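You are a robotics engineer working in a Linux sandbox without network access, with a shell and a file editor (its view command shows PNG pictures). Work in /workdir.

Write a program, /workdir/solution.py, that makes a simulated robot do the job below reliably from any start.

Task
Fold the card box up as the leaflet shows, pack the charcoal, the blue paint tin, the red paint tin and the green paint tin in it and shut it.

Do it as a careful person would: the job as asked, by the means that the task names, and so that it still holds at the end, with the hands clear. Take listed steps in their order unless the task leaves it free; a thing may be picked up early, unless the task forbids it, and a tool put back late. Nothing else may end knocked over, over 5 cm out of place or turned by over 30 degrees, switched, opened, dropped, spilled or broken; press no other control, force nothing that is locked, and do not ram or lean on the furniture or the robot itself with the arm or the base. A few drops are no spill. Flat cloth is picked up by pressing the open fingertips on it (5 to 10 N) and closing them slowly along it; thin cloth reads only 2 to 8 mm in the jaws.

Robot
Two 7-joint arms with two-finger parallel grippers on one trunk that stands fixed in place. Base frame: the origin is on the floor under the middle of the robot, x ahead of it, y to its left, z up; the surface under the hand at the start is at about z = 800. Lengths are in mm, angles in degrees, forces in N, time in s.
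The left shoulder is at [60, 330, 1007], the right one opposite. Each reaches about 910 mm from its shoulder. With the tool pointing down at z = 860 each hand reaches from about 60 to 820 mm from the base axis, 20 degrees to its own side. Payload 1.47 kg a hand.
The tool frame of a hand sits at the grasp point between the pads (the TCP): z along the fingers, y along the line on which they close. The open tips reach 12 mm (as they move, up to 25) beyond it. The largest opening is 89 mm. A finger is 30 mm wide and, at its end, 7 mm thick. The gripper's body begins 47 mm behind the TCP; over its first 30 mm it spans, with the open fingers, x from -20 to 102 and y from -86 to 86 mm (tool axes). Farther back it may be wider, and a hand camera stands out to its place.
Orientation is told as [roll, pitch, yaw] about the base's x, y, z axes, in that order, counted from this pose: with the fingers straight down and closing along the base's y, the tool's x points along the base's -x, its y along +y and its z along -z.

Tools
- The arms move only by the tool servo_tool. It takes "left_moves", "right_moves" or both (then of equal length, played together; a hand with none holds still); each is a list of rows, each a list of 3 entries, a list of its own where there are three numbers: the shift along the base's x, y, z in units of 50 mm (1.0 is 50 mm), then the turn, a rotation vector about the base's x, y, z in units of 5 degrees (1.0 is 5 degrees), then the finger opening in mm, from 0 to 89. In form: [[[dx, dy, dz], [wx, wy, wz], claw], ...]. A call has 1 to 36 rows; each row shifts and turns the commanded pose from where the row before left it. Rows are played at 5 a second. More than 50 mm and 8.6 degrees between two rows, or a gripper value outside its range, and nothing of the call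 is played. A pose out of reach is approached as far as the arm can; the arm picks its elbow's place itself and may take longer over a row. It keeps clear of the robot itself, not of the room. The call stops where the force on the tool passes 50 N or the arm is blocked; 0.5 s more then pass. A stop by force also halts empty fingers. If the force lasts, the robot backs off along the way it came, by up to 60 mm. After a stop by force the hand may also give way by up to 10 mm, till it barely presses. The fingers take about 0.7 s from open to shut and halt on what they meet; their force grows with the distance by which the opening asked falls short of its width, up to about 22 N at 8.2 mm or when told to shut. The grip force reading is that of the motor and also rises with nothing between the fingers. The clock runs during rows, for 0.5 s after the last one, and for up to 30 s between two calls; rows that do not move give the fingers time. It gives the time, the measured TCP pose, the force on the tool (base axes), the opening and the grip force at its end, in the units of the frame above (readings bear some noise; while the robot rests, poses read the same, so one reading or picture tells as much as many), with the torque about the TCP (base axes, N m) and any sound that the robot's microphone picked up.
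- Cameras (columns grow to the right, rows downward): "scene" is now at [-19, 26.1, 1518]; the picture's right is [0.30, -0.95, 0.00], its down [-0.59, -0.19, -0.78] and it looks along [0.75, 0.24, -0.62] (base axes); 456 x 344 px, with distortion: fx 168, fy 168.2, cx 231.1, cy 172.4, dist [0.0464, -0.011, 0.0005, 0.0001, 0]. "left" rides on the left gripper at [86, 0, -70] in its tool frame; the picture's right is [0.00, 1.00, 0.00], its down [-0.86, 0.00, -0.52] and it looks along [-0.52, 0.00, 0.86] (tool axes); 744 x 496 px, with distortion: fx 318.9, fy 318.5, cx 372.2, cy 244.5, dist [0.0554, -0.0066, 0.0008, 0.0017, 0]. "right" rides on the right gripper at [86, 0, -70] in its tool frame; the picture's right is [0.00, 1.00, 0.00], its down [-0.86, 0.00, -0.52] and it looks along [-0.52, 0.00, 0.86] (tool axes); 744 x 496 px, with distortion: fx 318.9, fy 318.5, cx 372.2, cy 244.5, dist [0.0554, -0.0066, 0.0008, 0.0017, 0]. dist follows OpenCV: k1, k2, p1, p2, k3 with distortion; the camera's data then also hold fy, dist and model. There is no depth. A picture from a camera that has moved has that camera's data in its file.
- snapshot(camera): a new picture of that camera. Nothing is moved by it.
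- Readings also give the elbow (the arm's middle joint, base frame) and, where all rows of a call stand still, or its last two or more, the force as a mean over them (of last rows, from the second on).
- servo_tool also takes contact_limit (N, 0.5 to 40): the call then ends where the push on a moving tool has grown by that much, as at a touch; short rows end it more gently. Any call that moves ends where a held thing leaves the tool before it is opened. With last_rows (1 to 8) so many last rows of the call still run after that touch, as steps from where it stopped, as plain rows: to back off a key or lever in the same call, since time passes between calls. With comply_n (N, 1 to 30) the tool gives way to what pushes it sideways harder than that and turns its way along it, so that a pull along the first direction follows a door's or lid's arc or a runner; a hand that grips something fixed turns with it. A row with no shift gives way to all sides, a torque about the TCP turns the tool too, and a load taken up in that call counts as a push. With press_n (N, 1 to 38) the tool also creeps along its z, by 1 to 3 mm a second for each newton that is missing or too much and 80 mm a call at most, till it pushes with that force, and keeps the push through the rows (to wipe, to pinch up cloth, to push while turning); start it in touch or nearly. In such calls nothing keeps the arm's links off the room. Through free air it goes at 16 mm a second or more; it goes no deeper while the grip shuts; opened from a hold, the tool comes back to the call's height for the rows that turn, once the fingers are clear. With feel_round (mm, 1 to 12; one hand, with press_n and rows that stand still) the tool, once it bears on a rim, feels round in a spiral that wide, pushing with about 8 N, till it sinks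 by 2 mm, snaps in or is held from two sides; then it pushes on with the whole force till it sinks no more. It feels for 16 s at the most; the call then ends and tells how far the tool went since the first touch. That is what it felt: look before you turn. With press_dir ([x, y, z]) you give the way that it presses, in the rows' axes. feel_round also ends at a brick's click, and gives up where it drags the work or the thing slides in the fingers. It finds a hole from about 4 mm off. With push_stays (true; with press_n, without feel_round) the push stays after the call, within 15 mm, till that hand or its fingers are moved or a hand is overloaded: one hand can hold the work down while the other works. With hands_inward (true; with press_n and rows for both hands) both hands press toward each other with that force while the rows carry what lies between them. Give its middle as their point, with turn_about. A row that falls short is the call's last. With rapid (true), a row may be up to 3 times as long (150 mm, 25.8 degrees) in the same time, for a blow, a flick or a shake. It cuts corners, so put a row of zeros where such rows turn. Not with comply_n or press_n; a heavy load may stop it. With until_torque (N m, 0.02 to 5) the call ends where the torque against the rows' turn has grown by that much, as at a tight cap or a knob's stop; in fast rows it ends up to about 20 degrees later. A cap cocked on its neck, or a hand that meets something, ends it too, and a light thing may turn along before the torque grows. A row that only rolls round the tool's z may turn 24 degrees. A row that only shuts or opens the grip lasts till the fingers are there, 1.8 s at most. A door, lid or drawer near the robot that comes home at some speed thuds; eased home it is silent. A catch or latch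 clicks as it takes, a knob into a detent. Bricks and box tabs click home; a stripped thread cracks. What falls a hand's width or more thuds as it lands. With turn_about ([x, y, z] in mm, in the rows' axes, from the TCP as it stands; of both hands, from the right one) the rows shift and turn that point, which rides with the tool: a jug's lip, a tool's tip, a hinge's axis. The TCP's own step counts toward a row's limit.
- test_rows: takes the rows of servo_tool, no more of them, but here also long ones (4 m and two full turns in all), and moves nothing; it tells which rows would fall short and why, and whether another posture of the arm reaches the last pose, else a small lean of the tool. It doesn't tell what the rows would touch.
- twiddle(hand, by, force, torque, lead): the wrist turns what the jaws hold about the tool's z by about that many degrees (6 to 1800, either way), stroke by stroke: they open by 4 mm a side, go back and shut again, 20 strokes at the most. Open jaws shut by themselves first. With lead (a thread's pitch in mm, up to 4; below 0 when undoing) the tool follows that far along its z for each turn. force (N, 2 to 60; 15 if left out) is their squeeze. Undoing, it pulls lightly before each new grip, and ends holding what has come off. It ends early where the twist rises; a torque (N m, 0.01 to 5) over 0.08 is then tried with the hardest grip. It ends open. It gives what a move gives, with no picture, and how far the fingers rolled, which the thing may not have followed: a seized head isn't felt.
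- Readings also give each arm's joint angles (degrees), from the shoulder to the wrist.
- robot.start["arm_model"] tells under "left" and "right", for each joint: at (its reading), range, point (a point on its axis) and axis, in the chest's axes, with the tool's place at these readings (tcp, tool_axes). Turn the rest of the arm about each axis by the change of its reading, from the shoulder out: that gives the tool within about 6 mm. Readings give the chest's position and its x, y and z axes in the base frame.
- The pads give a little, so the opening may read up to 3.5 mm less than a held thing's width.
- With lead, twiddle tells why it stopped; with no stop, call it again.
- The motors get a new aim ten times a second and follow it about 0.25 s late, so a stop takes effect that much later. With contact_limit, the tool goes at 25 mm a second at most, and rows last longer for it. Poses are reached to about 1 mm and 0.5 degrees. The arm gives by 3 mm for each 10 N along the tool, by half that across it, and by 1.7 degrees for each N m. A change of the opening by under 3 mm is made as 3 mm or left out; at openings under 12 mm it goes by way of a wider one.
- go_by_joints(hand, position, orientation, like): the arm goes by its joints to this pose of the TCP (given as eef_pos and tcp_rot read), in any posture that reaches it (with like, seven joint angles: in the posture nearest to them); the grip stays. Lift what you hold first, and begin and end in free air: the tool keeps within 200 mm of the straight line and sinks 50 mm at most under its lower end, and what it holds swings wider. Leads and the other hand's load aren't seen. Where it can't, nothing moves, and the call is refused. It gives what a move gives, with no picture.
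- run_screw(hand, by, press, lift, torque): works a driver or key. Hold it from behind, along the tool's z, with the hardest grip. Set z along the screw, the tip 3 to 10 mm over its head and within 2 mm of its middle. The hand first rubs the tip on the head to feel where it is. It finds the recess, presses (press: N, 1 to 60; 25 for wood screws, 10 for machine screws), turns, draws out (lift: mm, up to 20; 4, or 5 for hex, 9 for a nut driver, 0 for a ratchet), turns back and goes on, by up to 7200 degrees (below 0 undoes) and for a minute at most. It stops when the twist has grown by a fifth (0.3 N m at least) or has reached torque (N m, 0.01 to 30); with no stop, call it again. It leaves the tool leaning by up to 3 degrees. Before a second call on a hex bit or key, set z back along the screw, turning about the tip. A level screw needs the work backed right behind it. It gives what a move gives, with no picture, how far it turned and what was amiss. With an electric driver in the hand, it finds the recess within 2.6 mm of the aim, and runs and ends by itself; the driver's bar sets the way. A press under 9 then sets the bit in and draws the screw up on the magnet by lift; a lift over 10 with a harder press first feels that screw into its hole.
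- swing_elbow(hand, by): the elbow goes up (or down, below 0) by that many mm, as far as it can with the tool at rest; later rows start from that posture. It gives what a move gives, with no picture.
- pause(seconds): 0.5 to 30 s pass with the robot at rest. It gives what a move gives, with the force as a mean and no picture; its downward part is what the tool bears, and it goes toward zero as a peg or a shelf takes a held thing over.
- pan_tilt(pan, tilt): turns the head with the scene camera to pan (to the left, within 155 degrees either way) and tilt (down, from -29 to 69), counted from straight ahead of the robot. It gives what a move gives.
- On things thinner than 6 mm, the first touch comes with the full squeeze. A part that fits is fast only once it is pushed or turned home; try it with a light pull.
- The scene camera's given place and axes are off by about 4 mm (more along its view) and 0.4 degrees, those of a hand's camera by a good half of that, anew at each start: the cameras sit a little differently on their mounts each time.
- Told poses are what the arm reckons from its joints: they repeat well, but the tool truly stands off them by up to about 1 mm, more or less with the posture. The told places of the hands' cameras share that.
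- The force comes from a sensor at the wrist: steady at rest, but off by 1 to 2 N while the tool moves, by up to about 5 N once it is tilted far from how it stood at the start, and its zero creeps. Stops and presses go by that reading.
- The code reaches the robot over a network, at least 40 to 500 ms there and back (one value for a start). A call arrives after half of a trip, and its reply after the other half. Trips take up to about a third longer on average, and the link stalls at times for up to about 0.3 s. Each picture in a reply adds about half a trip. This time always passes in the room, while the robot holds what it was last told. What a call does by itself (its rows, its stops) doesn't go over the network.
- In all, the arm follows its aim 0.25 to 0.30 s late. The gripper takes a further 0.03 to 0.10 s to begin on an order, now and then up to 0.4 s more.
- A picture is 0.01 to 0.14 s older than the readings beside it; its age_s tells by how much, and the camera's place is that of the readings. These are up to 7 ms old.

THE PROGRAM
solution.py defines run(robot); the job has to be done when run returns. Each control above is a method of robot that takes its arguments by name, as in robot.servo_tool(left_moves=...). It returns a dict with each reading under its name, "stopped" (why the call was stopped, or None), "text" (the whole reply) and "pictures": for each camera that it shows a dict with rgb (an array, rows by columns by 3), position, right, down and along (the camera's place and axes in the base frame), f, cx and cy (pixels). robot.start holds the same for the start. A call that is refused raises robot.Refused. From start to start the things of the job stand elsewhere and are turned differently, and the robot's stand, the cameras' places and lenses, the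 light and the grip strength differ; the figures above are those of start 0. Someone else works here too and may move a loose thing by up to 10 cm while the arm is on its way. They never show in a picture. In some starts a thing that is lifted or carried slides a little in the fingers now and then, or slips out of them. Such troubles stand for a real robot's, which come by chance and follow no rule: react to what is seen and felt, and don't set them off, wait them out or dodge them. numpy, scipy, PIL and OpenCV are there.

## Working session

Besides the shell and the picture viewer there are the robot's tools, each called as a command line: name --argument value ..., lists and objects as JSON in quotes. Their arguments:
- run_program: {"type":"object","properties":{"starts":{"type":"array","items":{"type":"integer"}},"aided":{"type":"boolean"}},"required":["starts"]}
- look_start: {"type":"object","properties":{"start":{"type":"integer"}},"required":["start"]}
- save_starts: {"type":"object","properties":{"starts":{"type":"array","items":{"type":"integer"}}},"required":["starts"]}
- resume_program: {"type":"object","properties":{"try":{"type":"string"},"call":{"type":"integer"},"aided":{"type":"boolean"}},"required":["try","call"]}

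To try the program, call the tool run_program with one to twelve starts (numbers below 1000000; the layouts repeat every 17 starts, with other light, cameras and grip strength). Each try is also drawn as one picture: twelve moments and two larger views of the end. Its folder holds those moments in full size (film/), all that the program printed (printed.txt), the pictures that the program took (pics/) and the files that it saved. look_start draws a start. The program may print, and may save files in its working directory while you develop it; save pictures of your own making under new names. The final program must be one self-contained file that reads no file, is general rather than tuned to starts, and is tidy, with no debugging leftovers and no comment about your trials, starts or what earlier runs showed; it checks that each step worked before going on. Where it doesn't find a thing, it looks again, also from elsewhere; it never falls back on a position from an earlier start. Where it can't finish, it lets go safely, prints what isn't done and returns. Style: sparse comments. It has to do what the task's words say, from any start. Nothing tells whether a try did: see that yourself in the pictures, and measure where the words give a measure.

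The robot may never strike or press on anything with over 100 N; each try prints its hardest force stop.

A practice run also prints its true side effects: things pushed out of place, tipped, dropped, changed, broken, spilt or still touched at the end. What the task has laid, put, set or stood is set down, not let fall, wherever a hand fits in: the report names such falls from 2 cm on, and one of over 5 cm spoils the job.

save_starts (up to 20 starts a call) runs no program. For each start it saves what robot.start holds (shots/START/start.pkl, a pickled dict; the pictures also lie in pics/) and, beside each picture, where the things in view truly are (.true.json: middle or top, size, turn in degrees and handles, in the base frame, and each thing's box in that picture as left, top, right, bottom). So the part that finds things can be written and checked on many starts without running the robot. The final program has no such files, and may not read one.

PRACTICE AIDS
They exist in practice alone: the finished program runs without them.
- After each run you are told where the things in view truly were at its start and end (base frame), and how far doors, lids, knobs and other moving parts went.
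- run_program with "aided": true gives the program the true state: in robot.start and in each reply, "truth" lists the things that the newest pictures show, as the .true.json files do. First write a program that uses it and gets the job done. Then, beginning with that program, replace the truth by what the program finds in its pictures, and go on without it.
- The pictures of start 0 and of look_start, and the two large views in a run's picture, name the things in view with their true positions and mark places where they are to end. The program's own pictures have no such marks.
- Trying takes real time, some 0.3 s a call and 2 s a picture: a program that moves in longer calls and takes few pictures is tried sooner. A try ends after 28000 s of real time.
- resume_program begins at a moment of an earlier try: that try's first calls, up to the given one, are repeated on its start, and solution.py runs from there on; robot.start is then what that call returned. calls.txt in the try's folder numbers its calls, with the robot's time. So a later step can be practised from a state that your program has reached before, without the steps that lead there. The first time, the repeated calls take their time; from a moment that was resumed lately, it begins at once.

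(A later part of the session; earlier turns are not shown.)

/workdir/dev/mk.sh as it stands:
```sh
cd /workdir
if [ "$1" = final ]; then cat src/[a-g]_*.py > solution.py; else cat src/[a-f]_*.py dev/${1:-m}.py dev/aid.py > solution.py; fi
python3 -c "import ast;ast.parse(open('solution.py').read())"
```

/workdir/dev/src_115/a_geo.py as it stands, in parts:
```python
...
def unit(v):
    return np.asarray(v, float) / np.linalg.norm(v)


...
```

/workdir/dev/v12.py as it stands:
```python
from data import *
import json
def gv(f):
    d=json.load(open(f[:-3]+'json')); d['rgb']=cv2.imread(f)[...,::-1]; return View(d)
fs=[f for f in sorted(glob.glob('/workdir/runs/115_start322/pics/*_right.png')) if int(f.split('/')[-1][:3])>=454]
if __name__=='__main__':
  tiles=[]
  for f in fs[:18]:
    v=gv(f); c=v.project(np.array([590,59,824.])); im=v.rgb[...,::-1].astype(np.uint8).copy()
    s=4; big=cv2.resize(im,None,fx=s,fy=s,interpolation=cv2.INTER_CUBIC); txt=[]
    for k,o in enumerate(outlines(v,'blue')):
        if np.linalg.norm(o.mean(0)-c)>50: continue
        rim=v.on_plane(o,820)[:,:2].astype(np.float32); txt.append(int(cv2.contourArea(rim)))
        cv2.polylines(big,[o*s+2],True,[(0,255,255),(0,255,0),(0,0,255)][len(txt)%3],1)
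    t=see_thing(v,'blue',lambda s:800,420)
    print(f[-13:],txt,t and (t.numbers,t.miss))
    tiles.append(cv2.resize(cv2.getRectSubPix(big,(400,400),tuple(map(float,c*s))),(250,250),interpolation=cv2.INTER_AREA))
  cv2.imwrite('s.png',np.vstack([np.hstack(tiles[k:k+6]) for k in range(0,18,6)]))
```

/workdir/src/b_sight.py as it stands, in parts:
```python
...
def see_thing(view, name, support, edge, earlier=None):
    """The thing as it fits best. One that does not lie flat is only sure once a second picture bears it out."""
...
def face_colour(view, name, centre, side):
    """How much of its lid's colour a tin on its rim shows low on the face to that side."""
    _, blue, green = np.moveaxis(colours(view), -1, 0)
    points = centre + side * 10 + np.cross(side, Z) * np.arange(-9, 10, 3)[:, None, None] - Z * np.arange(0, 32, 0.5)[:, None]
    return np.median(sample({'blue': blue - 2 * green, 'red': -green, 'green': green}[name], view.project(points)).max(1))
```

View /workdir/dev/s.png

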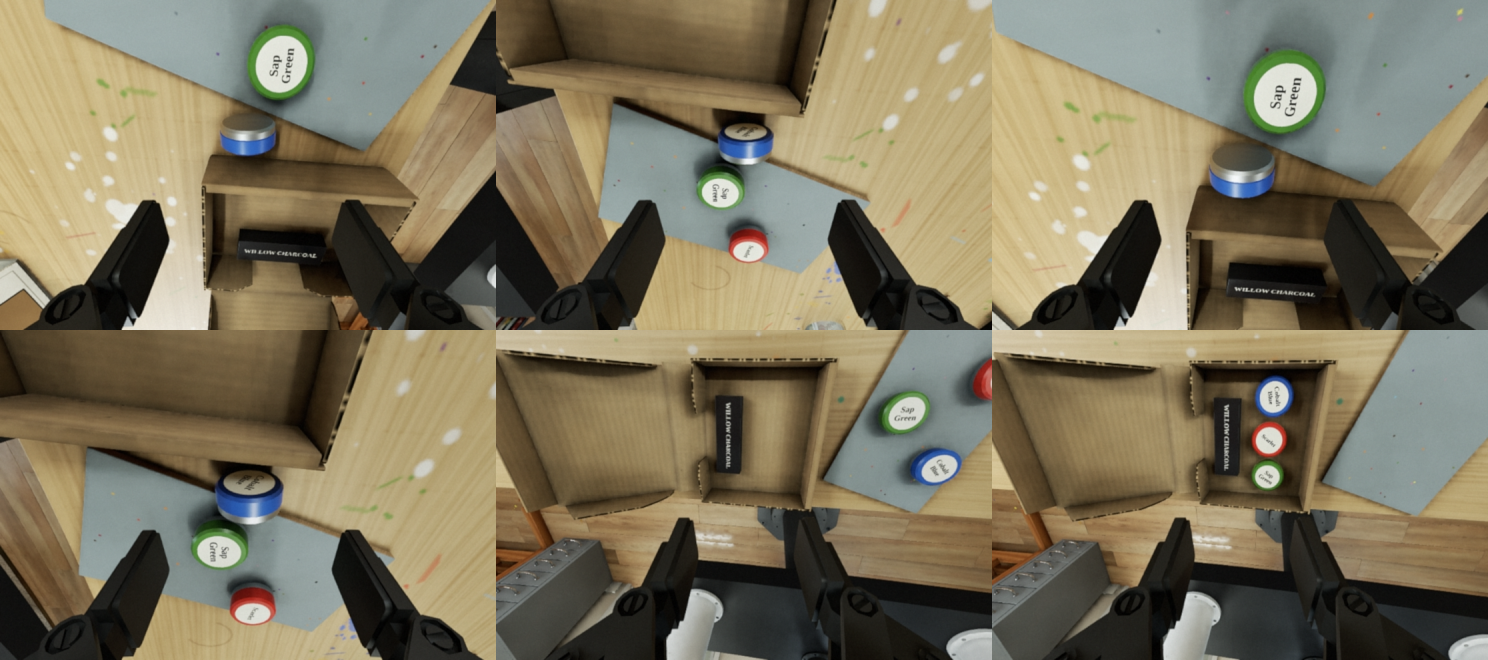

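```bash
cd /workdir; nproc; cat > dev/v15.py <<'E'
from v12 import *
from multiprocessing import Pool
cv2.setNumThreads(1)
v=gv('/workdir/runs/116_start322/pics/472_right.png'); side=unit((v.eye-[590,59,0])*[1,1,0])
print('472',[round(float(face_colour(v,'blue',np.array([590,59+d,824.]),side)),2) for d in (-10,-5,0,5,10)])
E={306:320,308:320,313:270,315:420,318:320,320:370,316:470,322:420,309:470,314:370,321:370,312:270}
jobs=[(n,f) for n in E for f in sorted(glob.glob(f'/workdir/runs/115_start{n}/pics/*_right.png'))[1:3]+sorted(glob.glob(f'/workdir/runs/115_start{n}/pics/*_right.png'))[-10::2]]
def do(j):
    n,f=j; v=gv(f); out=[]
    for name in ('blue','red','green'):
        t=see_thing(v,name,lambda s:806,E[n])
        if t and not t.flat: out.append((n,f[-13:-10],name,t.centre.round().tolist(),round(t.tilt),round(float(t.miss),1)))
    return out
with Pool(8) as p:
    for o in p.imap_unordered(do,jobs):
        for x in o: print(*x,flush=True)
print(len(jobs))
E
cd dev; OMP_NUM_THREADS=1 timeout 70 python3 v15.py
```

```text
2
472 [2.02, 0.34, 0.46, 0.44, 0.46]
306 468 green [626.0, -27.0, 830.0] 29 1.7
308 482 green [568.0, -47.0, 834.0] 4 0.5
313 043 blue [406.0, -16.0, 820.0] 29 1.2
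313 043 red [479.0, -100.0, 818.0] 2 0.6
313 394 green [417.0, -153.0, 815.0] 27 1.7
308 511 blue [525.0, 103.0, 817.0] 9 1.7
313 413 green [408.0, -168.0, 807.0] 17 0.9
308 055 blue [677.0, -78.0, 830.0] 2 0.5
308 055 red [599.0, -124.0, 815.0] 18 0.7
315 422 red [574.0, -281.0, 831.0] 6 0.9
318 044 green [526.0, -122.0, 813.0] 5 0.5
315 044 blue [609.0, -339.0, 821.0] 11 1.1
315 044 red [569.0, -257.0, 822.0] 16 1.2
315 044 green [653.0, -227.0, 820.0] 17 1.1
316 403 blue [642.0, -171.0, 816.0] 20 1.5
320 478 red [485.0, 69.0, 821.0] 60 0.8
320 045 blue [587.0, -172.0, 813.0] 5 0.7
320 045 red [574.0, -53.0, 819.0] 24 1.2
320 045 green [664.0, -56.0, 819.0] 22 1.1
316 399 blue [644.0, -179.0, 820.0] 9 0.5
320 464 blue [522.0, 78.0, 807.0] 82 1.1
322 047 blue [683.0, -19.0, 822.0] 24 1.3
322 047 red [606.0, -69.0, 819.0] 23 1.3
322 481 blue [593.0, 67.0, 816.0] 87 0.6
322 473 blue [591.0, 62.0, 813.0] 78 0.3
316 044 blue [643.0, -161.0, 837.0] 1 0.5
316 044 red [712.0, -228.0, 822.0] 17 1.2
316 044 green [645.0, -321.0, 811.0] 9 0.7
322 485 blue [592.0, 69.0, 813.0] 75 0.4
322 489 blue [594.0, 60.0, 825.0] 84 0.4
309 098 blue [768.0, -101.0, 822.0] 5 0.6
309 098 red [710.0, -179.0, 804.0] 22 1.2
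314 425 blue [534.0, 73.0, 817.0] 86 1.7
314 440 red [493.0, 64.0, 820.0] 2 0.9
321 044 blue [515.0, -42.0, 824.0] 7 0.5
321 044 red [578.0, -98.0, 821.0] 22 1.2
314 054 blue [573.0, -150.0, 822.0] 18 1.1
314 054 red [573.0, -57.0, 822.0] 25 1.2
314 054 green [666.0, -73.0, 818.0] 21 1.3
321 423 green [508.0, -162.0, 831.0] 3 0.6
312 053 blue [608.0, -283.0, 822.0] 11 0.9
312 053 red [528.0, -328.0, 821.0] 10 1.0
312 053 green [503.0, -278.0, 807.0] 6 0.7
84
```

```bash
cd /workdir; sh dev/mk.sh final; cp solution.py dev/final_117.py; cp -r src dev/src_117; diff dev/final_115.py solution.py; grep -n -i -E "truth|open\(|debug|#" solution.py
```

```text
355a356,361
> def lid_colour(sight):
>     """Where a tilted tin shows colour to an eye in that direction: the near half of the lid's band, and the lid's face from its own side."""
>     near = ROUND[1:12] @ rot(Z, bearing(sight) - 90).T * 24
>     return np.concatenate([near + Z * 9.5, near - Z * 2] + [TIN[:len(ROUND)]] * int(sight[2] > 0.3))
> 
> 
365,368c371,375
<             own = full(p)
<             points = shape @ turn(own).T + own[:3]
<             out = [((view.project(points) @ ROUND[:, :2].T).max(0) - reach) * ((own[:3] - view.eye) @ view.axes[2]) / view.data['f'] + p[6]
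<                    for view, reach in sightings]
---
>             own, out = full(p), []
>             for view, reach in sightings:
>                 shown = lid_colour(unit(view.eye - own[:3]) @ turn(own)) if shape is TIN and flat_on is None else shape
>                 pixels = view.project(shown @ turn(own).T + own[:3])
>                 out.append(((pixels @ ROUND[:, :2].T).max(0) - reach) * ((own[:3] - view.eye) @ view.axes[2]) / view.data['f'] + p[6])
374c381
<         self.flat = flat_on is not None
---
>         self.flat, self.tilt = flat_on is not None, np.degrees(np.arccos(min(1, abs(self.axes[2, 2]))))
399c406
<         if not (edge < middle[0] < edge + 420 and abs(middle[1]) < 750 and (1900 < area < 9000 if name == 'charcoal' else 800 < area < 4200)):
---
>         if not (edge < middle[0] < edge + 420 and abs(middle[1]) < 750 and (1900 < area < 9000 if name == 'charcoal' else 500 < area < 4200)):
404c411
<             tilts = [heading(turn) * 90, heading(turn + 90)] if name == 'charcoal' else ROUND[::6] * 55
---
>             tilts = [heading(turn) * 90, heading(turn + 90)] if name == 'charcoal' else [*ROUND[::6] * 40, heading(turn) * 90, heading(turn) * -90]
411a419,425
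> def face_colour(view, name, centre, side):
>     """How much of its lid's colour a tin on its rim shows low on the face to that side."""
>     _, blue, green = np.moveaxis(colours(view), -1, 0)
>     points = centre + side * 10 + np.cross(side, Z) * np.arange(-9, 10, 3)[:, None, None] - Z * np.arange(0, 32, 0.5)[:, None]
>     return np.median(sample({'blue': blue - 2 * green, 'red': -green, 'green': green}[name], view.project(points)).max(1))
> 
> 
1111d1124
<         sides = bearing(thing.axes[:, 0]) + np.array([0, 180]) if name == 'charcoal' else away + np.arange(-90, 90, 10)
1112a1126,1129
>         if name != 'charcoal' and thing.tilt > 18:
>             side = bearing(thing.axes[:, 2])
>             return heading(side), 0, room(side)
>         sides = bearing(thing.axes[:, 0]) + np.array([0, 180]) if name == 'charcoal' else away + np.arange(-90, 90, 10)
1151c1168
<         if room < 14 or abs(thing.axes[2, 2]) < 0.95:
---
>         if room < 14 or (name == 'charcoal' and thing.tilt > 18):
1152a1170,1172
>         if thing.tilt > 65:
>             thing.centre[2] = self.support(thing.centre[:2]) + 24
>             camera = max((-camera, camera), key=lambda side: self.lid_shows(name, side))
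1163c1183,1199
<         return lean
---
>         return lean if thing.tilt <= 18 else self.lay_flat(name)
> 
>     def lid_shows(self, name, side):
>         centre = self.goods[name].centre
>         self.fly('right', (*within_reach('right', centre + Z * 45, tool(side), Z * tip(48)), 89), 130)
>         return face_colour(self.snap('right'), name, centre, side)
> 
>     def lay_flat(self, name):
>         """Tips a tin that was taken up tilted, lid up, onto a free part of the board."""
>         thing, clutter, (a, b, _, d) = self.goods[name], self.clutter(name)[:, :2], self.board
>         spots = [a + (b - a) * u + (d - a) * v for u in np.linspace(0.25, 0.75, 7) for v in np.linspace(0.25, 0.75, 7)]
>         spot = max(spots, key=lambda s: min(np.linalg.norm(clutter - s, axis=1).min(), 65) - 0.05 * np.linalg.norm(s - thing.centre[:2]))
>         R = tool(heading(70), min(thing.tilt, 55), heading(70))
>         over = lambda z: (*within_reach('right', np.r_[spot, TABLE + z], R, Z * (tip(48) - 6.5)), None)
>         self.fly('right', over(100), 100)
>         self.path('right', [over(45)], step=15)
>         self.set_down(28)
```

run_program --starts '[323,324,325,326,327,328,333,334,336,339]'

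```text
start 323: the program ran to its end; ended at 1242 s after 505 calls; force stops 0; side effects: none; picture: runs/117_start323/film.png
truly, at the start (base frame, mm): card box middle [488.0, 347.0, 801.0], turned -11.0 degrees; charcoal middle [700.0, -52.0, 819.0], turned 57.0 degrees; card box inside top [488.0, 348.0, 803.0], turned -11.0 degrees; blue paint tin middle [518.0, 38.0, 819.0], turned 44.0 degrees; red paint tin middle [610.0, 58.0, 819.0], turned 59.0 degrees; green paint tin middle [618.0, -36.0, 819.0], turned 74.0 degrees; card box left side middle [373.0, 369.0, 801.0], turned to 0.0 degrees (shut 90.0, open 0.0); card box back wall middle [509.0, 452.0, 801.0], turned to -0.0 degrees (shut 90.0, open 0.0); card box front wall middle [467.0, 241.0, 801.0], turned to -0.0 degrees (shut 90.0, open 0.0); card box left back ear middle [394.0, 474.0, 801.0], turned to 0.0 degrees (shut 90.0, open 0.0); card box left front ear middle [352.0, 264.0, 801.0], turned to -0.0 degrees (shut 90.0, open 0.0); card box wall top middle [462.0, 213.0, 801.0], turned to -0.0 degrees (shut 90.0, open 0.0); card box right side middle [603.0, 324.0, 801.0], turned to 0.0 degrees (shut 90.0, open 0.0); card box inner wall middle [456.0, 185.0, 801.0], turned to -0.0 degrees (shut 90.0, open 0.0); goods board middle [620.0, 7.0, 804.0], turned 54.0 degrees; card box right back ear middle [623.0, 429.0, 801.0], turned to 0.0 degrees (shut 90.0, open 0.0)
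truly, at the end (base frame, mm): card box middle [472.0, 257.0, 801.0], turned -1.0 degrees; card box inside top [472.0, 259.0, 803.0], turned -1.0 degrees; card box lid middle [472.0, 264.0, 850.0], turned to 94.1 degrees (shut 90.0, open 0.0); card box wall top middle [471.0, 179.0, 853.0], turned to 80.7 degrees (shut 90.0, open 0.0); card box right lid wing middle [558.0, 260.0, 831.0], turned to 95.5 degrees (shut 90.0, open 0.0); card box inner wall middle [471.0, 183.0, 828.0], turned to 98.3 degrees (shut 90.0, open 0.0); card box lid flap middle [471.0, 187.0, 827.0], turned to 85.7 degrees (shut 90.0, open 0.0); card box front wall middle [471.0, 176.0, 827.0], turned to 89.5 degrees (shut 90.0, open 0.0); card box right side middle [564.0, 255.0, 827.0], turned to 89.6 degrees (shut 90.0, open 0.0); card box back wall middle [474.0, 340.0, 827.0], turned to 87.6 degrees (shut 90.0, open 0.0); card box left lid wing middle [385.0, 263.0, 830.0], turned to 89.5 degrees (shut 90.0, open 0.0); card box right front ear middle [533.0, 178.0, 827.0], turned to 89.6 degrees (shut 90.0, open 0.0); card box right back ear middle [537.0, 335.0, 827.0], turned to 89.4 degrees (shut 90.0, open 0.0); card box left side middle [381.0, 259.0, 827.0], turned to 89.7 degrees (shut 90.0, open 0.0); tube tray middle [410.0, -500.0, 815.0], turned 90.0 degrees; rinsing jar middle [670.0, -320.0, 850.0], turned 90.0 degrees
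truly, parts that move: card box left side turns from 90 (shut) to 0 (open) degrees: 0 at the start, 0 to 153.3 on the way, 89.7 at the end; card box back wall turns from 90 (shut) to 0 (open) degrees: -0 at the start, -0 to 90.5 on the way, 87.6 at the end; card box front wall turns from 90 (shut) to 0 (open) degrees: -0 at the start, -0 to 90.6 on the way, 89.5 at the end; card box left back ear turns from 90 (shut) to 0 (open) degrees: 0 at the start, -53.7 to 146.4 on the way, 89.5 at the end; card box left front ear turns from 90 (shut) to 0 (open) degrees: -0 at the start, -53.8 to 146.7 on the way, 89.6 at the end; card box wall top turns from 90 (shut) to 0 (open) degrees: -0 at the start, -2.8 to 83.9 on the way, 80.7 at the end; card box right side turns from 90 (shut) to 0 (open) degrees: 0 at the start, 0 to 150 on the way, 89.6 at the end; card box inner wall turns from 90 (shut) to 0 (open) degrees: -0 at the start, -0.9 to 111.4 on the way, 98.3 at the end
fold up the sides: not right yet
The box is folded, packed and shut.

start 324: the program ran to its end; ended at 1013 s after 438 calls; force stops 0; side effects: none; picture: runs/117_start324/film.png
truly, at the start (base frame, mm): card box middle [581.0, 206.0, 801.0], turned -36.0 degrees; charcoal middle [666.0, -78.0, 819.0], turned -170.0 degrees; card box inside top [582.0, 207.0, 803.0], turned -36.0 degrees; blue paint tin middle [725.0, -273.0, 819.0], turned 177.0 degrees; red paint tin middle [648.0, -220.0, 819.0], turned -168.0 degrees; green paint tin middle [710.0, -150.0, 819.0], turned -153.0 degrees; card box left front ear middle [423.0, 189.0, 801.0], turned to -0.0 degrees (shut 90.0, open 0.0); card box inner wall middle [483.0, 74.0, 801.0], turned to -0.0 degrees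 (shut 90.0, open 0.0); card box wall top middle [500.0, 96.0, 801.0], turned to -0.0 degrees (shut 90.0, open 0.0); card box front wall middle [517.0, 120.0, 801.0], turned to -0.0 degrees (shut 90.0, open 0.0); card box left side middle [486.0, 276.0, 801.0], turned to 0.0 degrees (shut 90.0, open 0.0); tube tray middle [510.0, -600.0, 815.0], turned 90.0 degrees; card box right front ear middle [611.0, 50.0, 801.0], turned to -0.0 degrees (shut 90.0, open 0.0); paint tube middle [606.0, -643.0, 812.0], turned 84.0 degrees; card box right side middle [675.0, 136.0, 801.0], turned to 0.0 degrees (shut 90.0, open 0.0); card box left back ear middle [550.0, 361.0, 801.0], turned to 0.0 degrees (shut 90.0, open 0.0)
truly, at the end (base frame, mm): card box middle [529.0, 65.0, 801.0], turned 1.0 degrees; card box inside top [529.0, 66.0, 803.0], turned 1.0 degrees; card box lid middle [529.0, 72.0, 851.0], turned to 93.4 degrees (shut 90.0, open 0.0); card box wall top middle [530.0, -14.0, 853.0], turned to 78.4 degrees (shut 90.0, open 0.0); card box right lid wing middle [615.0, 70.0, 831.0], turned to 94.1 degrees (shut 90.0, open 0.0); card box lid flap middle [530.0, -6.0, 829.0], turned to 86.3 degrees (shut 90.0, open 0.0); card box inner wall middle [530.0, -10.0, 829.0], turned to 100.7 degrees (shut 90.0, open 0.0); card box front wall middle [530.0, -17.0, 827.0], turned to 89.6 degrees (shut 90.0, open 0.0); card box right side middle [621.0, 66.0, 827.0], turned to 90.2 degrees (shut 90.0, open 0.0); card box left lid wing middle [442.0, 68.0, 831.0], turned to 90.3 degrees (shut 90.0, open 0.0); card box back wall middle [528.0, 147.0, 827.0], turned to 87.6 degrees (shut 90.0, open 0.0); card box right front ear middle [593.0, -13.0, 827.0], turned to 89.6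 degrees (shut 90.0, open 0.0); card box right back ear middle [591.0, 144.0, 827.0], turned to 89.5 degrees (shut 90.0, open 0.0); card box left side middle [438.0, 63.0, 827.0], turned to 89.6 degrees (shut 90.0, open 0.0); tube tray middle [510.0, -600.0, 815.0], turned 90.0 degrees; goods board middle [678.0, -178.0, 804.0], turned -173.0 degrees
truly, parts that move: card box left front ear turns from 90 (shut) to 0 (open) degrees: -0 at the start, -56.4 to 150 on the way, 89.6 at the end; card box inner wall turns from 90 (shut) to 0 (open) degrees: -0 at the start, -0 to 114 on the way, 100.7 at the end; card box wall top turns from 90 (shut) to 0 (open) degrees: -0 at the start, -0.1 to 81.8 on the way, 78.4 at the end; card box front wall turns from 90 (shut) to 0 (open) degrees: -0 at the start, -0.1 to 90.6 on the way, 89.6 at the end; card box left side turns from 90 (shut) to 0 (open) degrees: 0 at the start, 0 to 154.1 on the way, 89.6 at the end; card box right front ear turns from 90 (shut) to 0 (open) degrees: -0 at the start, -27.9 to 151.3 on the way, 89.6 at the end; card box right side turns from 90 (shut) to 0 (open) degrees: 0 at the start, 0 to 146.8 on the way, 90.2 at the end; card box left back ear turns from 90 (shut) to 0 (open) degrees: 0 at the start, -56.4 to 145.8 on the way, 89.5 at the end
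The box is folded, packed and shut.

start 325: the program ran to its end; ended at 1106 s after 450 calls; force stops 0; side effects: none; picture: runs/117_start325/film.png
truly, at the start (base frame, mm): card box middle [548.0, 306.0, 801.0], turned 18.0 degrees; charcoal middle [481.0, -64.0, 819.0], turned -102.0 degrees; card box inside top [547.0, 308.0, 803.0], turned 18.0 degrees; blue paint tin middle [684.0, -81.0, 819.0], turned -115.0 degrees; red paint tin middle [606.0, -133.0, 819.0], turned -100.0 degrees; green paint tin middle [564.0, -50.0, 819.0], turned -85.0 degrees; card box left side middle [436.0, 270.0, 801.0], turned to 0.0 degrees (shut 90.0, open 0.0); card box left front ear middle [470.0, 168.0, 801.0], turned to -0.0 degrees (shut 90.0, open 0.0); card box left back ear middle [403.0, 371.0, 801.0], turned to 0.0 degrees (shut 90.0, open 0.0); card box front wall middle [581.0, 204.0, 801.0], turned to -0.0 degrees (shut 90.0, open 0.0); card box wall top middle [590.0, 177.0, 801.0], turned to -0.0 degrees (shut 90.0, open 0.0); card box inner wall middle [599.0, 150.0, 801.0], turned to -0.0 degrees (shut 90.0, open 0.0); card box back wall middle [514.0, 408.0, 801.0], turned to -0.0 degrees (shut 90.0, open 0.0); goods board middle [578.0, -90.0, 804.0], turned -105.0 degrees; card box left lid wing middle [380.0, 475.0, 801.0], turned to 0.0 degrees (shut 90.0, open 0.0); card box right side middle [659.0, 343.0, 801.0], turned to 0.0 degrees (shut 90.0, open 0.0)
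truly, at the end (base frame, mm): card box middle [472.0, 122.0, 801.0], turned 0.0 degrees; card box lid middle [472.0, 129.0, 852.0], turned to 93.0 degrees (shut 90.0, open 0.0); card box wall top middle [471.0, 43.0, 853.0], turned to 80.7 degrees (shut 90.0, open 0.0); card box right lid wing middle [557.0, 126.0, 832.0], turned to 94.9 degrees (shut 90.0, open 0.0); card box lid flap middle [471.0, 52.0, 830.0], turned to 86.8 degrees (shut 90.0, open 0.0); card box inner wall middle [471.0, 47.0, 828.0], turned to 98.4 degrees (shut 90.0, open 0.0); card box front wall middle [471.0, 40.0, 827.0], turned to 89.5 degrees (shut 90.0, open 0.0); card box right side middle [563.0, 122.0, 827.0], turned to 90.1 degrees (shut 90.0, open 0.0); card box back wall middle [472.0, 205.0, 827.0], turned to 87.6 degrees (shut 90.0, open 0.0); card box right front ear middle [533.0, 43.0, 827.0], turned to 89.6 degrees (shut 90.0, open 0.0); card box right back ear middle [535.0, 200.0, 827.0], turned to 89.5 degrees (shut 90.0, open 0.0); card box left side middle [380.0, 122.0, 827.0], turned to 89.5 degrees (shut 90.0, open 0.0); tube tray middle [410.0, -500.0, 815.0], turned 90.0 degrees; goods board middle [578.0, -90.0, 804.0], turned -105.0 degrees; rinsing jar middle [670.0, -320.0, 850.0], turned 90.0 degrees; paint tube middle [506.0, -543.0, 812.0], turned 84.0 degrees
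truly, parts that move: card box left side turns from 90 (shut) to 0 (open) degrees: 0 at the start, 0 to 151.8 on the way, 89.5 at the end; card box left front ear turns from 90 (shut) to 0 (open) degrees: -0 at the start, -48.4 to 148.6 on the way, 89.6 at the end; card box left back ear turns from 90 (shut) to 0 (open) degrees: 0 at the start, -48.3 to 143.5 on the way, 90 at the end; card box front wall turns from 90 (shut) to 0 (open) degrees: -0 at the start, -0 to 90.5 on the way, 89.5 at the end; card box wall top turns from 90 (shut) to 0 (open) degrees: -0 at the start, -1.5 to 83.5 on the way, 80.7 at the end; card box inner wall turns from 90 (shut) to 0 (open) degrees: -0 at the start, -0 to 109.9 on the way, 98.4 at the end; card box back wall turns from 90 (shut) to 0 (open) degrees: -0 at the start, -0 to 90.5 on the way, 87.6 at the end; card box left lid wing turns from 90 (shut) to 0 (open) degrees: 0 at the start, 0 to 161.1 on the way, 90.4 at the end
The box is folded, packed and shut.

start 326: the program ran to its end; ended at 1146 s after 493 calls; force stops 0; side effects: none; picture: runs/117_start326/film.png
truly, at the start (base frame, mm): card box middle [604.0, 293.0, 801.0], turned 170.0 degrees; charcoal middle [566.0, -135.0, 819.0], turned -86.0 degrees; card box inside top [604.0, 292.0, 803.0], turned 170.0 degrees; blue paint tin middle [766.0, -97.0, 819.0], turned -99.0 degrees; red paint tin middle [704.0, -168.0, 819.0], turned -84.0 degrees; green paint tin middle [642.0, -99.0, 819.0], turned -69.0 degrees; card box right back ear middle [471.0, 209.0, 801.0], turned to 0.0 degrees (shut 90.0, open 0.0); card box right side middle [489.0, 314.0, 801.0], turned to -0.0 degrees (shut 90.0, open 0.0); card box lid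 flap middle [551.0, -9.0, 801.0], turned to 0.0 degrees (shut 90.0, open 0.0); card box right lid wing middle [462.0, 103.0, 801.0], turned to 0.0 degrees (shut 90.0, open 0.0); goods board middle [666.0, -134.0, 804.0], turned -89.0 degrees; card box back wall middle [586.0, 188.0, 801.0], turned to -0.0 degrees (shut 90.0, open 0.0); card box lid middle [568.0, 87.0, 801.0], turned to 0.0 degrees (shut 90.0, open 0.0); card box right front ear middle [508.0, 420.0, 801.0], turned to -0.0 degrees (shut 90.0, open 0.0); card box front wall middle [623.0, 399.0, 801.0], turned to -0.0 degrees (shut 90.0, open 0.0); tube tray middle [560.0, -500.0, 815.0], turned 90.0 degrees
truly, at the end (base frame, mm): card box middle [622.0, 46.0, 801.0], turned 1.0 degrees; charcoal middle [566.0, -135.0, 819.0], turned -86.0 degrees; card box inside top [622.0, 48.0, 803.0], turned 1.0 degrees; blue paint tin middle [766.0, -97.0, 819.0], turned -99.0 degrees; red paint tin middle [704.0, -168.0, 819.0], turned -84.0 degrees; green paint tin middle [642.0, -99.0, 819.0], turned -69.0 degrees; card box inner wall middle [624.0, -48.0, 851.0], turned to 63.2 degrees (shut 90.0, open 0.0); card box wall top middle [624.0, -72.0, 840.0], turned to 55.6 degrees (shut 90.0, open 0.0); card box front wall middle [624.0, -54.0, 819.0], turned to 42.6 degrees (shut 90.0, open 0.0); card box right front ear middle [687.0, -34.0, 828.0], turned to 84.3 degrees (shut 90.0, open 0.0); card box left front ear middle [561.0, -34.0, 828.0], turned to 87.3 degrees (shut 90.0, open 0.0); card box left side middle [530.0, 45.0, 827.0], turned to 88.8 degrees (shut 90.0, open 0.0); card box right side middle [715.0, 48.0, 827.0], turned to 87.6 degrees (shut 90.0, open 0.0); goods board middle [666.0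, -134.0, 804.0], turned -89.0 degrees; card box right back ear middle [685.0, 126.0, 828.0], turned to 88.3 degrees (shut 90.0, open 0.0); card box left back ear middle [558.0, 125.0, 828.0], turned to 86.7 degrees (shut 90.0, open 0.0)
truly, parts that move: card box right back ear turns from 90 (shut) to 0 (open) degrees: 0 at the start, -27.9 to 149.2 on the way, 88.3 at the end; card box right side turns from 90 (shut) to 0 (open) degrees: -0 at the start, -0 to 146.8 on the way, 87.6 at the end; card box lid flap turns from 90 (shut) to 0 (open) degrees: 0 at the start, -5.4 to 123.6 on the way, 72.4 at the end; card box right lid wing turns from 90 (shut) to 0 (open) degrees: 0 at the start, 0 to 159.5 on the way, 94.9 at the end; card box back wall turns from 90 (shut) to 0 (open) degrees: -0 at the start, -0 to 81.9 on the way, 3.8 at the end; card box lid turns from 90 (shut) to 0 (open) degrees: 0 at the start, -0.5 to 13.8 on the way, 0 at the end; card box right front ear turns from 90 (shut) to 0 (open) degrees: -0 at the start, -27.9 to 148.9 on the way, 84.3 at the end; card box front wall turns from 90 (shut) to 0 (open) degrees: -0 at the start, -0.1 to 90.6 on the way, 42.6 at the end
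fold up the sides: not right yet
stand the lid up: something is in the way
stand the lid up: something is in the way
stand the lid up: something is in the way
stand the lid up: something is in the way
stand the lid up: it did not work
Not done: stand the lid up, pack the charcoal, pack the blue paint tin, pack the red paint tin, pack the green paint tin, shut the lid

start 327: the program ran to its end; ended at 997 s after 438 calls; force stops 0; side effects: none; picture: runs/117_start327/film.png
truly, at the start (base frame, mm): card box middle [537.0, 149.0, 801.0], turned 8.0 degrees; charcoal middle [409.0, -273.0, 819.0], turned -89.0 degrees; card box inside top [536.0, 151.0, 803.0], turned 8.0 degrees; blue paint tin middle [610.0, -244.0, 819.0], turned -102.0 degrees; red paint tin middle [546.0, -312.0, 819.0], turned -87.0 degrees; green paint tin middle [486.0, -240.0, 819.0], turned -72.0 degrees; card box left front ear middle [436.0, 27.0, 801.0], turned to -0.0 degrees (shut 90.0, open 0.0); card box left side middle [421.0, 133.0, 801.0], turned to 0.0 degrees (shut 90.0, open 0.0); card box front wall middle [552.0, 43.0, 801.0], turned to -0.0 degrees (shut 90.0, open 0.0); card box wall top middle [556.0, 15.0, 801.0], turned to -0.0 degrees (shut 90.0, open 0.0); card box inner wall middle [560.0, -14.0, 801.0], turned to -0.0 degrees (shut 90.0, open 0.0); card box left back ear middle [406.0, 239.0, 801.0], turned to 0.0 degrees (shut 90.0, open 0.0); card box back wall middle [522.0, 256.0, 801.0], turned to -0.0 degrees (shut 90.0, open 0.0); card box right front ear middle [668.0, 59.0, 801.0], turned to -0.0 degrees (shut 90.0, open 0.0); card box right side middle [653.0, 166.0, 801.0], turned to 0.0 degrees (shut 90.0, open 0.0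); card box right back ear middle [638.0, 271.0, 801.0], turned to 0.0 degrees (shut 90.0, open 0.0)
truly, at the end (base frame, mm): card box middle [469.0, 52.0, 801.0], turned 1.0 degrees; card box inside top [469.0, 54.0, 803.0], turned 1.0 degrees; card box lid middle [469.0, 59.0, 851.0], turned to 93.8 degrees (shut 90.0, open 0.0); card box wall top middle [470.0, -26.0, 853.0], turned to 86.6 degrees (shut 90.0, open 0.0); card box right lid wing middle [554.0, 58.0, 831.0], turned to 95.9 degrees (shut 90.0, open 0.0); card box lid flap middle [470.0, -18.0, 828.0], turned to 86.0 degrees (shut 90.0, open 0.0); card box inner wall middle [470.0, -23.0, 828.0], turned to 92.6 degrees (shut 90.0, open 0.0); card box front wall middle [470.0, -30.0, 827.0], turned to 89.4 degrees (shut 90.0, open 0.0); card box right side middle [560.0, 53.0, 827.0], turned to 90.1 degrees (shut 90.0, open 0.0); card box back wall middle [468.0, 135.0, 827.0], turned to 87.6 degrees (shut 90.0, open 0.0); card box left lid wing middle [382.0, 55.0, 831.0], turned to 90.0 degrees (shut 90.0, open 0.0); card box right front ear middle [532.0, -25.0, 827.0], turned to 89.6 degrees (shut 90.0, open 0.0); card box right back ear middle [531.0, 131.0, 827.0], turned to 89.5 degrees (shut 90.0, open 0.0); card box left side middle [377.0, 51.0, 827.0], turned to 89.6 degrees (shut 90.0, open 0.0); goods board middle [509.0, -276.0, 804.0], turned -92.0 degrees; tube tray middle [410.0, -650.0, 815.0], turned 90.0 degrees
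truly, parts that move: card box left front ear turns from 90 (shut) to 0 (open) degrees: -0 at the start, -58.1 to 146.5 on the way, 89.6 at the end; card box left side turns from 90 (shut) to 0 (open) degrees: 0 at the start, 0 to 154.5 on the way, 89.6 at the end; card box front wall turns from 90 (shut) to 0 (open) degrees: -0 at the start, -0.1 to 90.5 on the way, 89.4 at the end; card box wall top turns from 90 (shut) to 0 (open) degrees: -0 at the start, -1.8 to 90.5 on the way, 86.6 at the end; card box inner wall turns from 90 (shut) to 0 (open) degrees: -0 at the start, -0 to 108.7 on the way, 92.6 at the end; card box left back ear turns from 90 (shut) to 0 (open) degrees: 0 at the start, -58 to 145.3 on the way, 89.6 at the end; card box back wall turns from 90 (shut) to 0 (open) degrees: -0 at the start, -0.3 to 90.5 on the way, 87.6 at the end; card box right front ear turns from 90 (shut) to 0 (open) degrees: -0 at the start, -31.3 to 151 on the way, 89.6 at the end
The box is folded, packed and shut.

start 328: the program ran to its end; ended at 1040 s after 435 calls; force stops 0; side effects: none; picture: runs/117_start328/film.png
truly, at the start (base frame, mm): card box middle [488.0, 195.0, 801.0], turned -1.0 degrees; charcoal middle [533.0, -293.0, 819.0], turned -12.0 degrees; card box inside top [488.0, 197.0, 803.0], turned -1.0 degrees; blue paint tin middle [551.0, -91.0, 819.0], turned -25.0 degrees; red paint tin middle [602.0, -169.0, 819.0], turned -10.0 degrees; green paint tin middle [519.0, -211.0, 819.0], turned 5.0 degrees; card box left front ear middle [368.0, 90.0, 801.0], turned to -0.0 degrees (shut 90.0, open 0.0); card box left side middle [371.0, 198.0, 801.0], turned to 0.0 degrees (shut 90.0, open 0.0); card box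 front wall middle [485.0, 88.0, 801.0], turned to -0.0 degrees (shut 90.0, open 0.0); card box wall top middle [485.0, 59.0, 801.0], turned to -0.0 degrees (shut 90.0, open 0.0); card box inner wall middle [484.0, 31.0, 801.0], turned to -0.0 degrees (shut 90.0, open 0.0); card box left back ear middle [374.0, 305.0, 801.0], turned to 0.0 degrees (shut 90.0, open 0.0); card box back wall middle [491.0, 302.0, 801.0], turned to -0.0 degrees (shut 90.0, open 0.0); card box right front ear middle [602.0, 85.0, 801.0], turned to -0.0 degrees (shut 90.0, open 0.0); goods board middle [559.0, -197.0, 804.0], turned -15.0 degrees; card box right side middle [605.0, 192.0, 801.0], turned to 0.0 degrees (shut 90.0, open 0.0)
truly, at the end (base frame, mm): card box middle [471.0, 55.0, 801.0], turned 1.0 degrees; card box lid middle [471.0, 63.0, 852.0], turned to 93.0 degrees (shut 90.0, open 0.0); card box wall top middle [472.0, -23.0, 853.0], turned to 81.4 degrees (shut 90.0, open 0.0); card box right lid wing middle [556.0, 61.0, 832.0], turned to 94.9 degrees (shut 90.0, open 0.0); card box lid flap middle [472.0, -15.0, 830.0], turned to 86.7 degrees (shut 90.0, open 0.0); card box inner wall middle [472.0, -19.0, 828.0], turned to 97.7 degrees (shut 90.0, open 0.0); card box front wall middle [472.0, -26.0, 827.0], turned to 89.5 degrees (shut 90.0, open 0.0); card box right side middle [562.0, 57.0, 827.0], turned to 90.2 degrees (shut 90.0, open 0.0); card box left lid wing middle [384.0, 58.0, 832.0], turned to 89.5 degrees (shut 90.0, open 0.0); card box back wall middle [470.0, 138.0, 827.0], turned to 87.6 degrees (shut 90.0, open 0.0); card box right front ear middle [534.0, -22.0, 827.0], turned to 89.6 degrees (shut 90.0, open 0.0); card box right back ear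 middle [532.0, 135.0, 827.0], turned to 89.5 degrees (shut 90.0, open 0.0); card box left side middle [379.0, 54.0, 827.0], turned to 89.6 degrees (shut 90.0, open 0.0); tube tray middle [410.0, -600.0, 815.0], turned 90.0 degrees; goods board middle [559.0, -197.0, 804.0], turned -15.0 degrees; rinsing jar middle [670.0, -420.0, 850.0], turned 90.0 degrees
truly, parts that move: card box left front ear turns from 90 (shut) to 0 (open) degrees: -0 at the start, -53.5 to 147 on the way, 89.6 at the end; card box left side turns from 90 (shut) to 0 (open) degrees: 0 at the start, 0 to 153.2 on the way, 89.6 at the end; card box front wall turns from 90 (shut) to 0 (open) degrees: -0 at the start, -0.1 to 90.5 on the way, 89.5 at the end; card box wall top turns from 90 (shut) to 0 (open) degrees: -0 at the start, -2.8 to 84.8 on the way, 81.4 at the end; card box inner wall turns from 90 (shut) to 0 (open) degrees: -0 at the start, -0 to 113.3 on the way, 97.7 at the end; card box left back ear turns from 90 (shut) to 0 (open) degrees: 0 at the start, -53.5 to 149.4 on the way, 89.5 at the end; card box back wall turns from 90 (shut) to 0 (open) degrees: -0 at the start, -0 to 90.5 on the way, 87.6 at the end; card box right front ear turns from 90 (shut) to 0 (open) degrees: -0 at the start, -27.4 to 150.2 on the way, 89.6 at the end
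The box is folded, packed and shut.

start 333: the program ran to its end; ended at 1199 s after 439 calls; force stops 0; side effects: none; picture: runs/117_start333/film.png
truly, at the start (base frame, mm): card box middle [665.0, 99.0, 801.0], turned 27.0 degrees; charcoal middle [672.0, -372.0, 819.0], turned 2.0 degrees; card box inside top [664.0, 100.0, 803.0], turned 27.0 degrees; blue paint tin middle [642.0, -171.0, 819.0], turned -11.0 degrees; red paint tin middle [711.0, -235.0, 819.0], turned 4.0 degrees; green paint tin middle [639.0, -295.0, 819.0], turned 19.0 degrees; card box left back ear middle [512.0, 140.0, 801.0], turned to 0.0 degrees (shut 90.0, open 0.0); card box left side middle [560.0, 45.0, 801.0], turned to 0.0 degrees (shut 90.0, open 0.0); card box left lid wing middle [473.0, 239.0, 801.0], turned to 0.0 degrees (shut 90.0, open 0.0); card box left front ear middle [610.0, -50.0, 801.0], turned to -0.0 degrees (shut 90.0, open 0.0); tube tray middle [560.0, -650.0, 815.0], turned 90.0 degrees; card box back wall middle [616.0, 194.0, 801.0], turned to -0.0 degrees (shut 90.0, open 0.0); card box lid middle [569.0, 285.0, 801.0], turned to -0.0 degrees (shut 90.0, open 0.0); card box front wall middle [714.0, 3.0, 801.0], turned to -0.0 degrees (shut 90.0, open 0.0); card box wall top middle [727.0, -22.0, 801.0], turned to -0.0 degrees (shut 90.0, open 0.0); paint tube middle [656.0, -693.0, 812.0], turned 84.0 degrees
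truly, at the end (base frame, mm): card box middle [579.0, 56.0, 801.0], turned 0.0 degrees; card box inside top [579.0, 57.0, 803.0], turned 0.0 degrees; card box lid middle [579.0, 63.0, 851.0], turned to 93.6 degrees (shut 90.0, open 0.0); card box wall top middle [579.0, -23.0, 853.0], turned to 86.6 degrees (shut 90.0, open 0.0); card box right lid wing middle [665.0, 60.0, 831.0], turned to 93.8 degrees (shut 90.0, open 0.0); card box lid flap middle [579.0, -14.0, 828.0], turned to 86.1 degrees (shut 90.0, open 0.0); card box inner wall middle [579.0, -19.0, 828.0], turned to 92.6 degrees (shut 90.0, open 0.0); card box front wall middle [579.0, -26.0, 827.0], turned to 89.5 degrees (shut 90.0, open 0.0); card box right side middle [671.0, 55.0, 827.0], turned to 89.9 degrees (shut 90.0, open 0.0); card box back wall middle [580.0, 138.0, 827.0], turned to 87.6 degrees (shut 90.0, open 0.0); card box left lid wing middle [492.0, 60.0, 831.0], turned to 89.8 degrees (shut 90.0, open 0.0); card box right front ear middle [641.0, -23.0, 827.0], turned to 89.6 degrees (shut 90.0, open 0.0); card box right back ear middle [643.0, 134.0, 827.0], turned to 89.5 degrees (shut 90.0, open 0.0); card box left side middle [488.0, 56.0, 827.0], turned to 89.9 degrees (shut 90.0, open 0.0); goods board middle [675.0, -272.0, 804.0], turned -1.0 degrees; tube tray middle [560.0, -650.0, 815.0], turned 90.0 degrees
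truly, parts that move: card box left back ear turns from 90 (shut) to 0 (open) degrees: 0 at the start, -54.2 to 148.1 on the way, 89.5 at the end; card box left side turns from 90 (shut) to 0 (open) degrees: 0 at the start, 0 to 153.4 on the way, 89.9 at the end; card box left lid wing turns from 90 (shut) to 0 (open) degrees: 0 at the start, 0 to 158.1 on the way, 89.8 at the end; card box left front ear turns from 90 (shut) to 0 (open) degrees: -0 at the start, -54.2 to 149 on the way, 89.6 at the end; card box back wall turns from 90 (shut) to 0 (open) degrees: -0 at the start, -0 to 90.5 on the way, 87.6 at the end; card box lid turns from 90 (shut) to 0 (open) degrees: -0 at the start, -0 to 93.6 on the way, 93.6 at the end; card box front wall turns from 90 (shut) to 0 (open) degrees: -0 at the start, -0.1 to 90.5 on the way, 89.5 at the end; card box wall top turns from 90 (shut) to 0 (open) degrees: -0 at the start, -0.1 to 98.1 on the way, 86.6 at the end
The box is folded, packed and shut.

start 334: the program ran to its end; ended at 1027 s after 465 calls; force stops 0; side effects: none; picture: runs/117_start334/film.png
truly, at the start (base frame, mm): card box middle [640.0, 146.0, 801.0], turned 12.0 degrees; charcoal middle [560.0, -334.0, 819.0], turned -18.0 degrees; card box inside top [639.0, 147.0, 803.0], turned 12.0 degrees; blue paint tin middle [600.0, -135.0, 819.0], turned -31.0 degrees; red paint tin middle [643.0, -219.0, 819.0], turned -16.0 degrees; green paint tin middle [555.0, -251.0, 819.0], turned -1.0 degrees; card box left side middle [525.0, 121.0, 801.0], turned to 0.0 degrees (shut 90.0, open 0.0); card box left back ear middle [503.0, 226.0, 801.0], turned to 0.0 degrees (shut 90.0, open 0.0); goods board middle [596.0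, -241.0, 804.0], turned -21.0 degrees; card box left front ear middle [548.0, 16.0, 801.0], turned to -0.0 degrees (shut 90.0, open 0.0); card box left lid wing middle [491.0, 331.0, 801.0], turned to 0.0 degrees (shut 90.0, open 0.0); card box back wall middle [617.0, 251.0, 801.0], turned to -0.0 degrees (shut 90.0, open 0.0); card box front wall middle [662.0, 41.0, 801.0], turned to -0.0 degrees (shut 90.0, open 0.0); card box wall top middle [668.0, 13.0, 801.0], turned to -0.0 degrees (shut 90.0, open 0.0); card box inner wall middle [674.0, -15.0, 801.0], turned to -0.0 degrees (shut 90.0, open 0.0); card box lid middle [596.0, 350.0, 801.0], turned to 0.0 degrees (shut 90.0, open 0.0)
truly, at the end (base frame, mm): card box middle [532.0, 53.0, 801.0], turned 0.0 degrees; card box lid middle [532.0, 61.0, 852.0], turned to 93.0 degrees (shut 90.0, open 0.0); card box wall top middle [532.0, -25.0, 853.0], turned to 81.5 degrees (shut 90.0, open 0.0); card box lid flap middle [532.0, -17.0, 830.0], turned to 86.7 degrees (shut 90.0, open 0.0); card box right lid wing middle [618.0, 58.0, 832.0], turned to 91.9 degrees (shut 90.0, open 0.0); card box inner wall middle [532.0, -21.0, 828.0], turned to 97.6 degrees (shut 90.0, open 0.0); card box left lid wing middle [445.0, 57.0, 832.0], turned to 90.2 degrees (shut 90.0, open 0.0); card box front wall middle [532.0, -28.0, 827.0], turned to 89.5 degrees (shut 90.0, open 0.0); card box back wall middle [531.0, 136.0, 827.0], turned to 87.5 degrees (shut 90.0, open 0.0); card box right side middle [623.0, 54.0, 827.0], turned to 90.3 degrees (shut 90.0, open 0.0); card box right front ear middle [594.0, -25.0, 827.0], turned to 89.6 degrees (shut 90.0, open 0.0); card box right back ear middle [594.0, 132.0, 827.0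], turned to 89.5 degrees (shut 90.0, open 0.0); card box left side middle [440.0, 53.0, 827.0], turned to 89.6 degrees (shut 90.0, open 0.0); goods board middle [596.0, -241.0, 804.0], turned -21.0 degrees; tube tray middle [510.0, -650.0, 815.0], turned 90.0 degrees
truly, parts that move: card box left side turns from 90 (shut) to 0 (open) degrees: 0 at the start, 0 to 152.3 on the way, 89.6 at the end; card box left back ear turns from 90 (shut) to 0 (open) degrees: 0 at the start, -50 to 146.7 on the way, 89.9 at the end; card box left front ear turns from 90 (shut) to 0 (open) degrees: -0 at the start, -50.1 to 148.4 on the way, 89.6 at the end; card box left lid wing turns from 90 (shut) to 0 (open) degrees: 0 at the start, 0 to 159.7 on the way, 90.2 at the end; card box back wall turns from 90 (shut) to 0 (open) degrees: -0 at the start, -0 to 90.5 on the way, 87.5 at the end; card box front wall turns from 90 (shut) to 0 (open) degrees: -0 at the start, -0.1 to 90.6 on the way, 89.5 at the end; card box wall top turns from 90 (shut) to 0 (open) degrees: -0 at the start, -0 to 83.9 on the way, 81.5 at the end; card box inner wall turns from 90 (shut) to 0 (open) degrees: -0 at the start, -0 to 109.8 on the way, 97.6 at the end
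The box is folded, packed and shut.

start 336: the program ran to its end; ended at 1044 s after 423 calls; force stops 0; side effects: none; picture: runs/117_start336/film.png
truly, at the start (base frame, mm): card box middle [584.0, 289.0, 801.0], turned 13.0 degrees; charcoal middle [689.0, 17.0, 819.0], turned 164.0 degrees; card box inside top [584.0, 290.0, 803.0], turned 13.0 degrees; blue paint tin middle [656.0, -183.0, 819.0], turned 151.0 degrees; red paint tin middle [610.0, -102.0, 819.0], turned 166.0 degrees; green paint tin middle [697.0, -66.0, 819.0], turned -179.0 degrees; card box left side middle [470.0, 261.0, 801.0], turned to 0.0 degrees (shut 90.0, open 0.0); card box left front ear middle [496.0, 157.0, 801.0], turned to -0.0 degrees (shut 90.0, open 0.0); card box left back ear middle [446.0, 365.0, 801.0], turned to 0.0 degrees (shut 90.0, open 0.0); goods board middle [656.0, -77.0, 804.0], turned 161.0 degrees; card box front wall middle [609.0, 184.0, 801.0], turned to -0.0 degrees (shut 90.0, open 0.0); card box left lid wing middle [431.0, 471.0, 801.0], turned to 0.0 degrees (shut 90.0, open 0.0); card box wall top middle [616.0, 156.0, 801.0], turned to -0.0 degrees (shut 90.0, open 0.0); card box back wall middle [559.0, 393.0, 801.0], turned to -0.0 degrees (shut 90.0, open 0.0); card box inner wall middle [623.0, 129.0, 801.0], turned to -0.0 degrees (shut 90.0, open 0.0)
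truly, at the end (base frame, mm): card box middle [532.0, 183.0, 801.0], turned 0.0 degrees; card box inside top [532.0, 184.0, 803.0], turned 0.0 degrees; card box lid middle [532.0, 190.0, 849.0], turned to 94.8 degrees (shut 90.0, open 0.0); card box wall top middle [532.0, 104.0, 853.0], turned to 81.9 degrees (shut 90.0, open 0.0); card box inner wall middle [532.0, 108.0, 828.0], turned to 97.2 degrees (shut 90.0, open 0.0); card box right lid wing middle [617.0, 188.0, 829.0], turned to 94.4 degrees (shut 90.0, open 0.0); card box lid flap middle [532.0, 112.0, 825.0], turned to 85.0 degrees (shut 90.0, open 0.0); card box front wall middle [532.0, 101.0, 827.0], turned to 89.5 degrees (shut 90.0, open 0.0); card box right side middle [623.0, 183.0, 827.0], turned to 90.3 degrees (shut 90.0, open 0.0); card box back wall middle [531.0, 265.0, 827.0], turned to 87.7 degrees (shut 90.0, open 0.0); card box right front ear middle [594.0, 104.0, 827.0], turned to 89.6 degrees (shut 90.0, open 0.0); card box left lid wing middle [445.0, 187.0, 829.0], turned to 89.7 degrees (shut 90.0, open 0.0); card box right back ear middle [594.0, 261.0, 827.0], turned to 89.5 degrees (shut 90.0, open 0.0); card box left side middle [440.0, 182.0, 827.0], turned to 89.7 degrees (shut 90.0, open 0.0); goods board middle [656.0, -77.0, 804.0], turned 161.0 degrees; tube tray middle [510.0, -500.0, 815.0], turned 90.0 degrees
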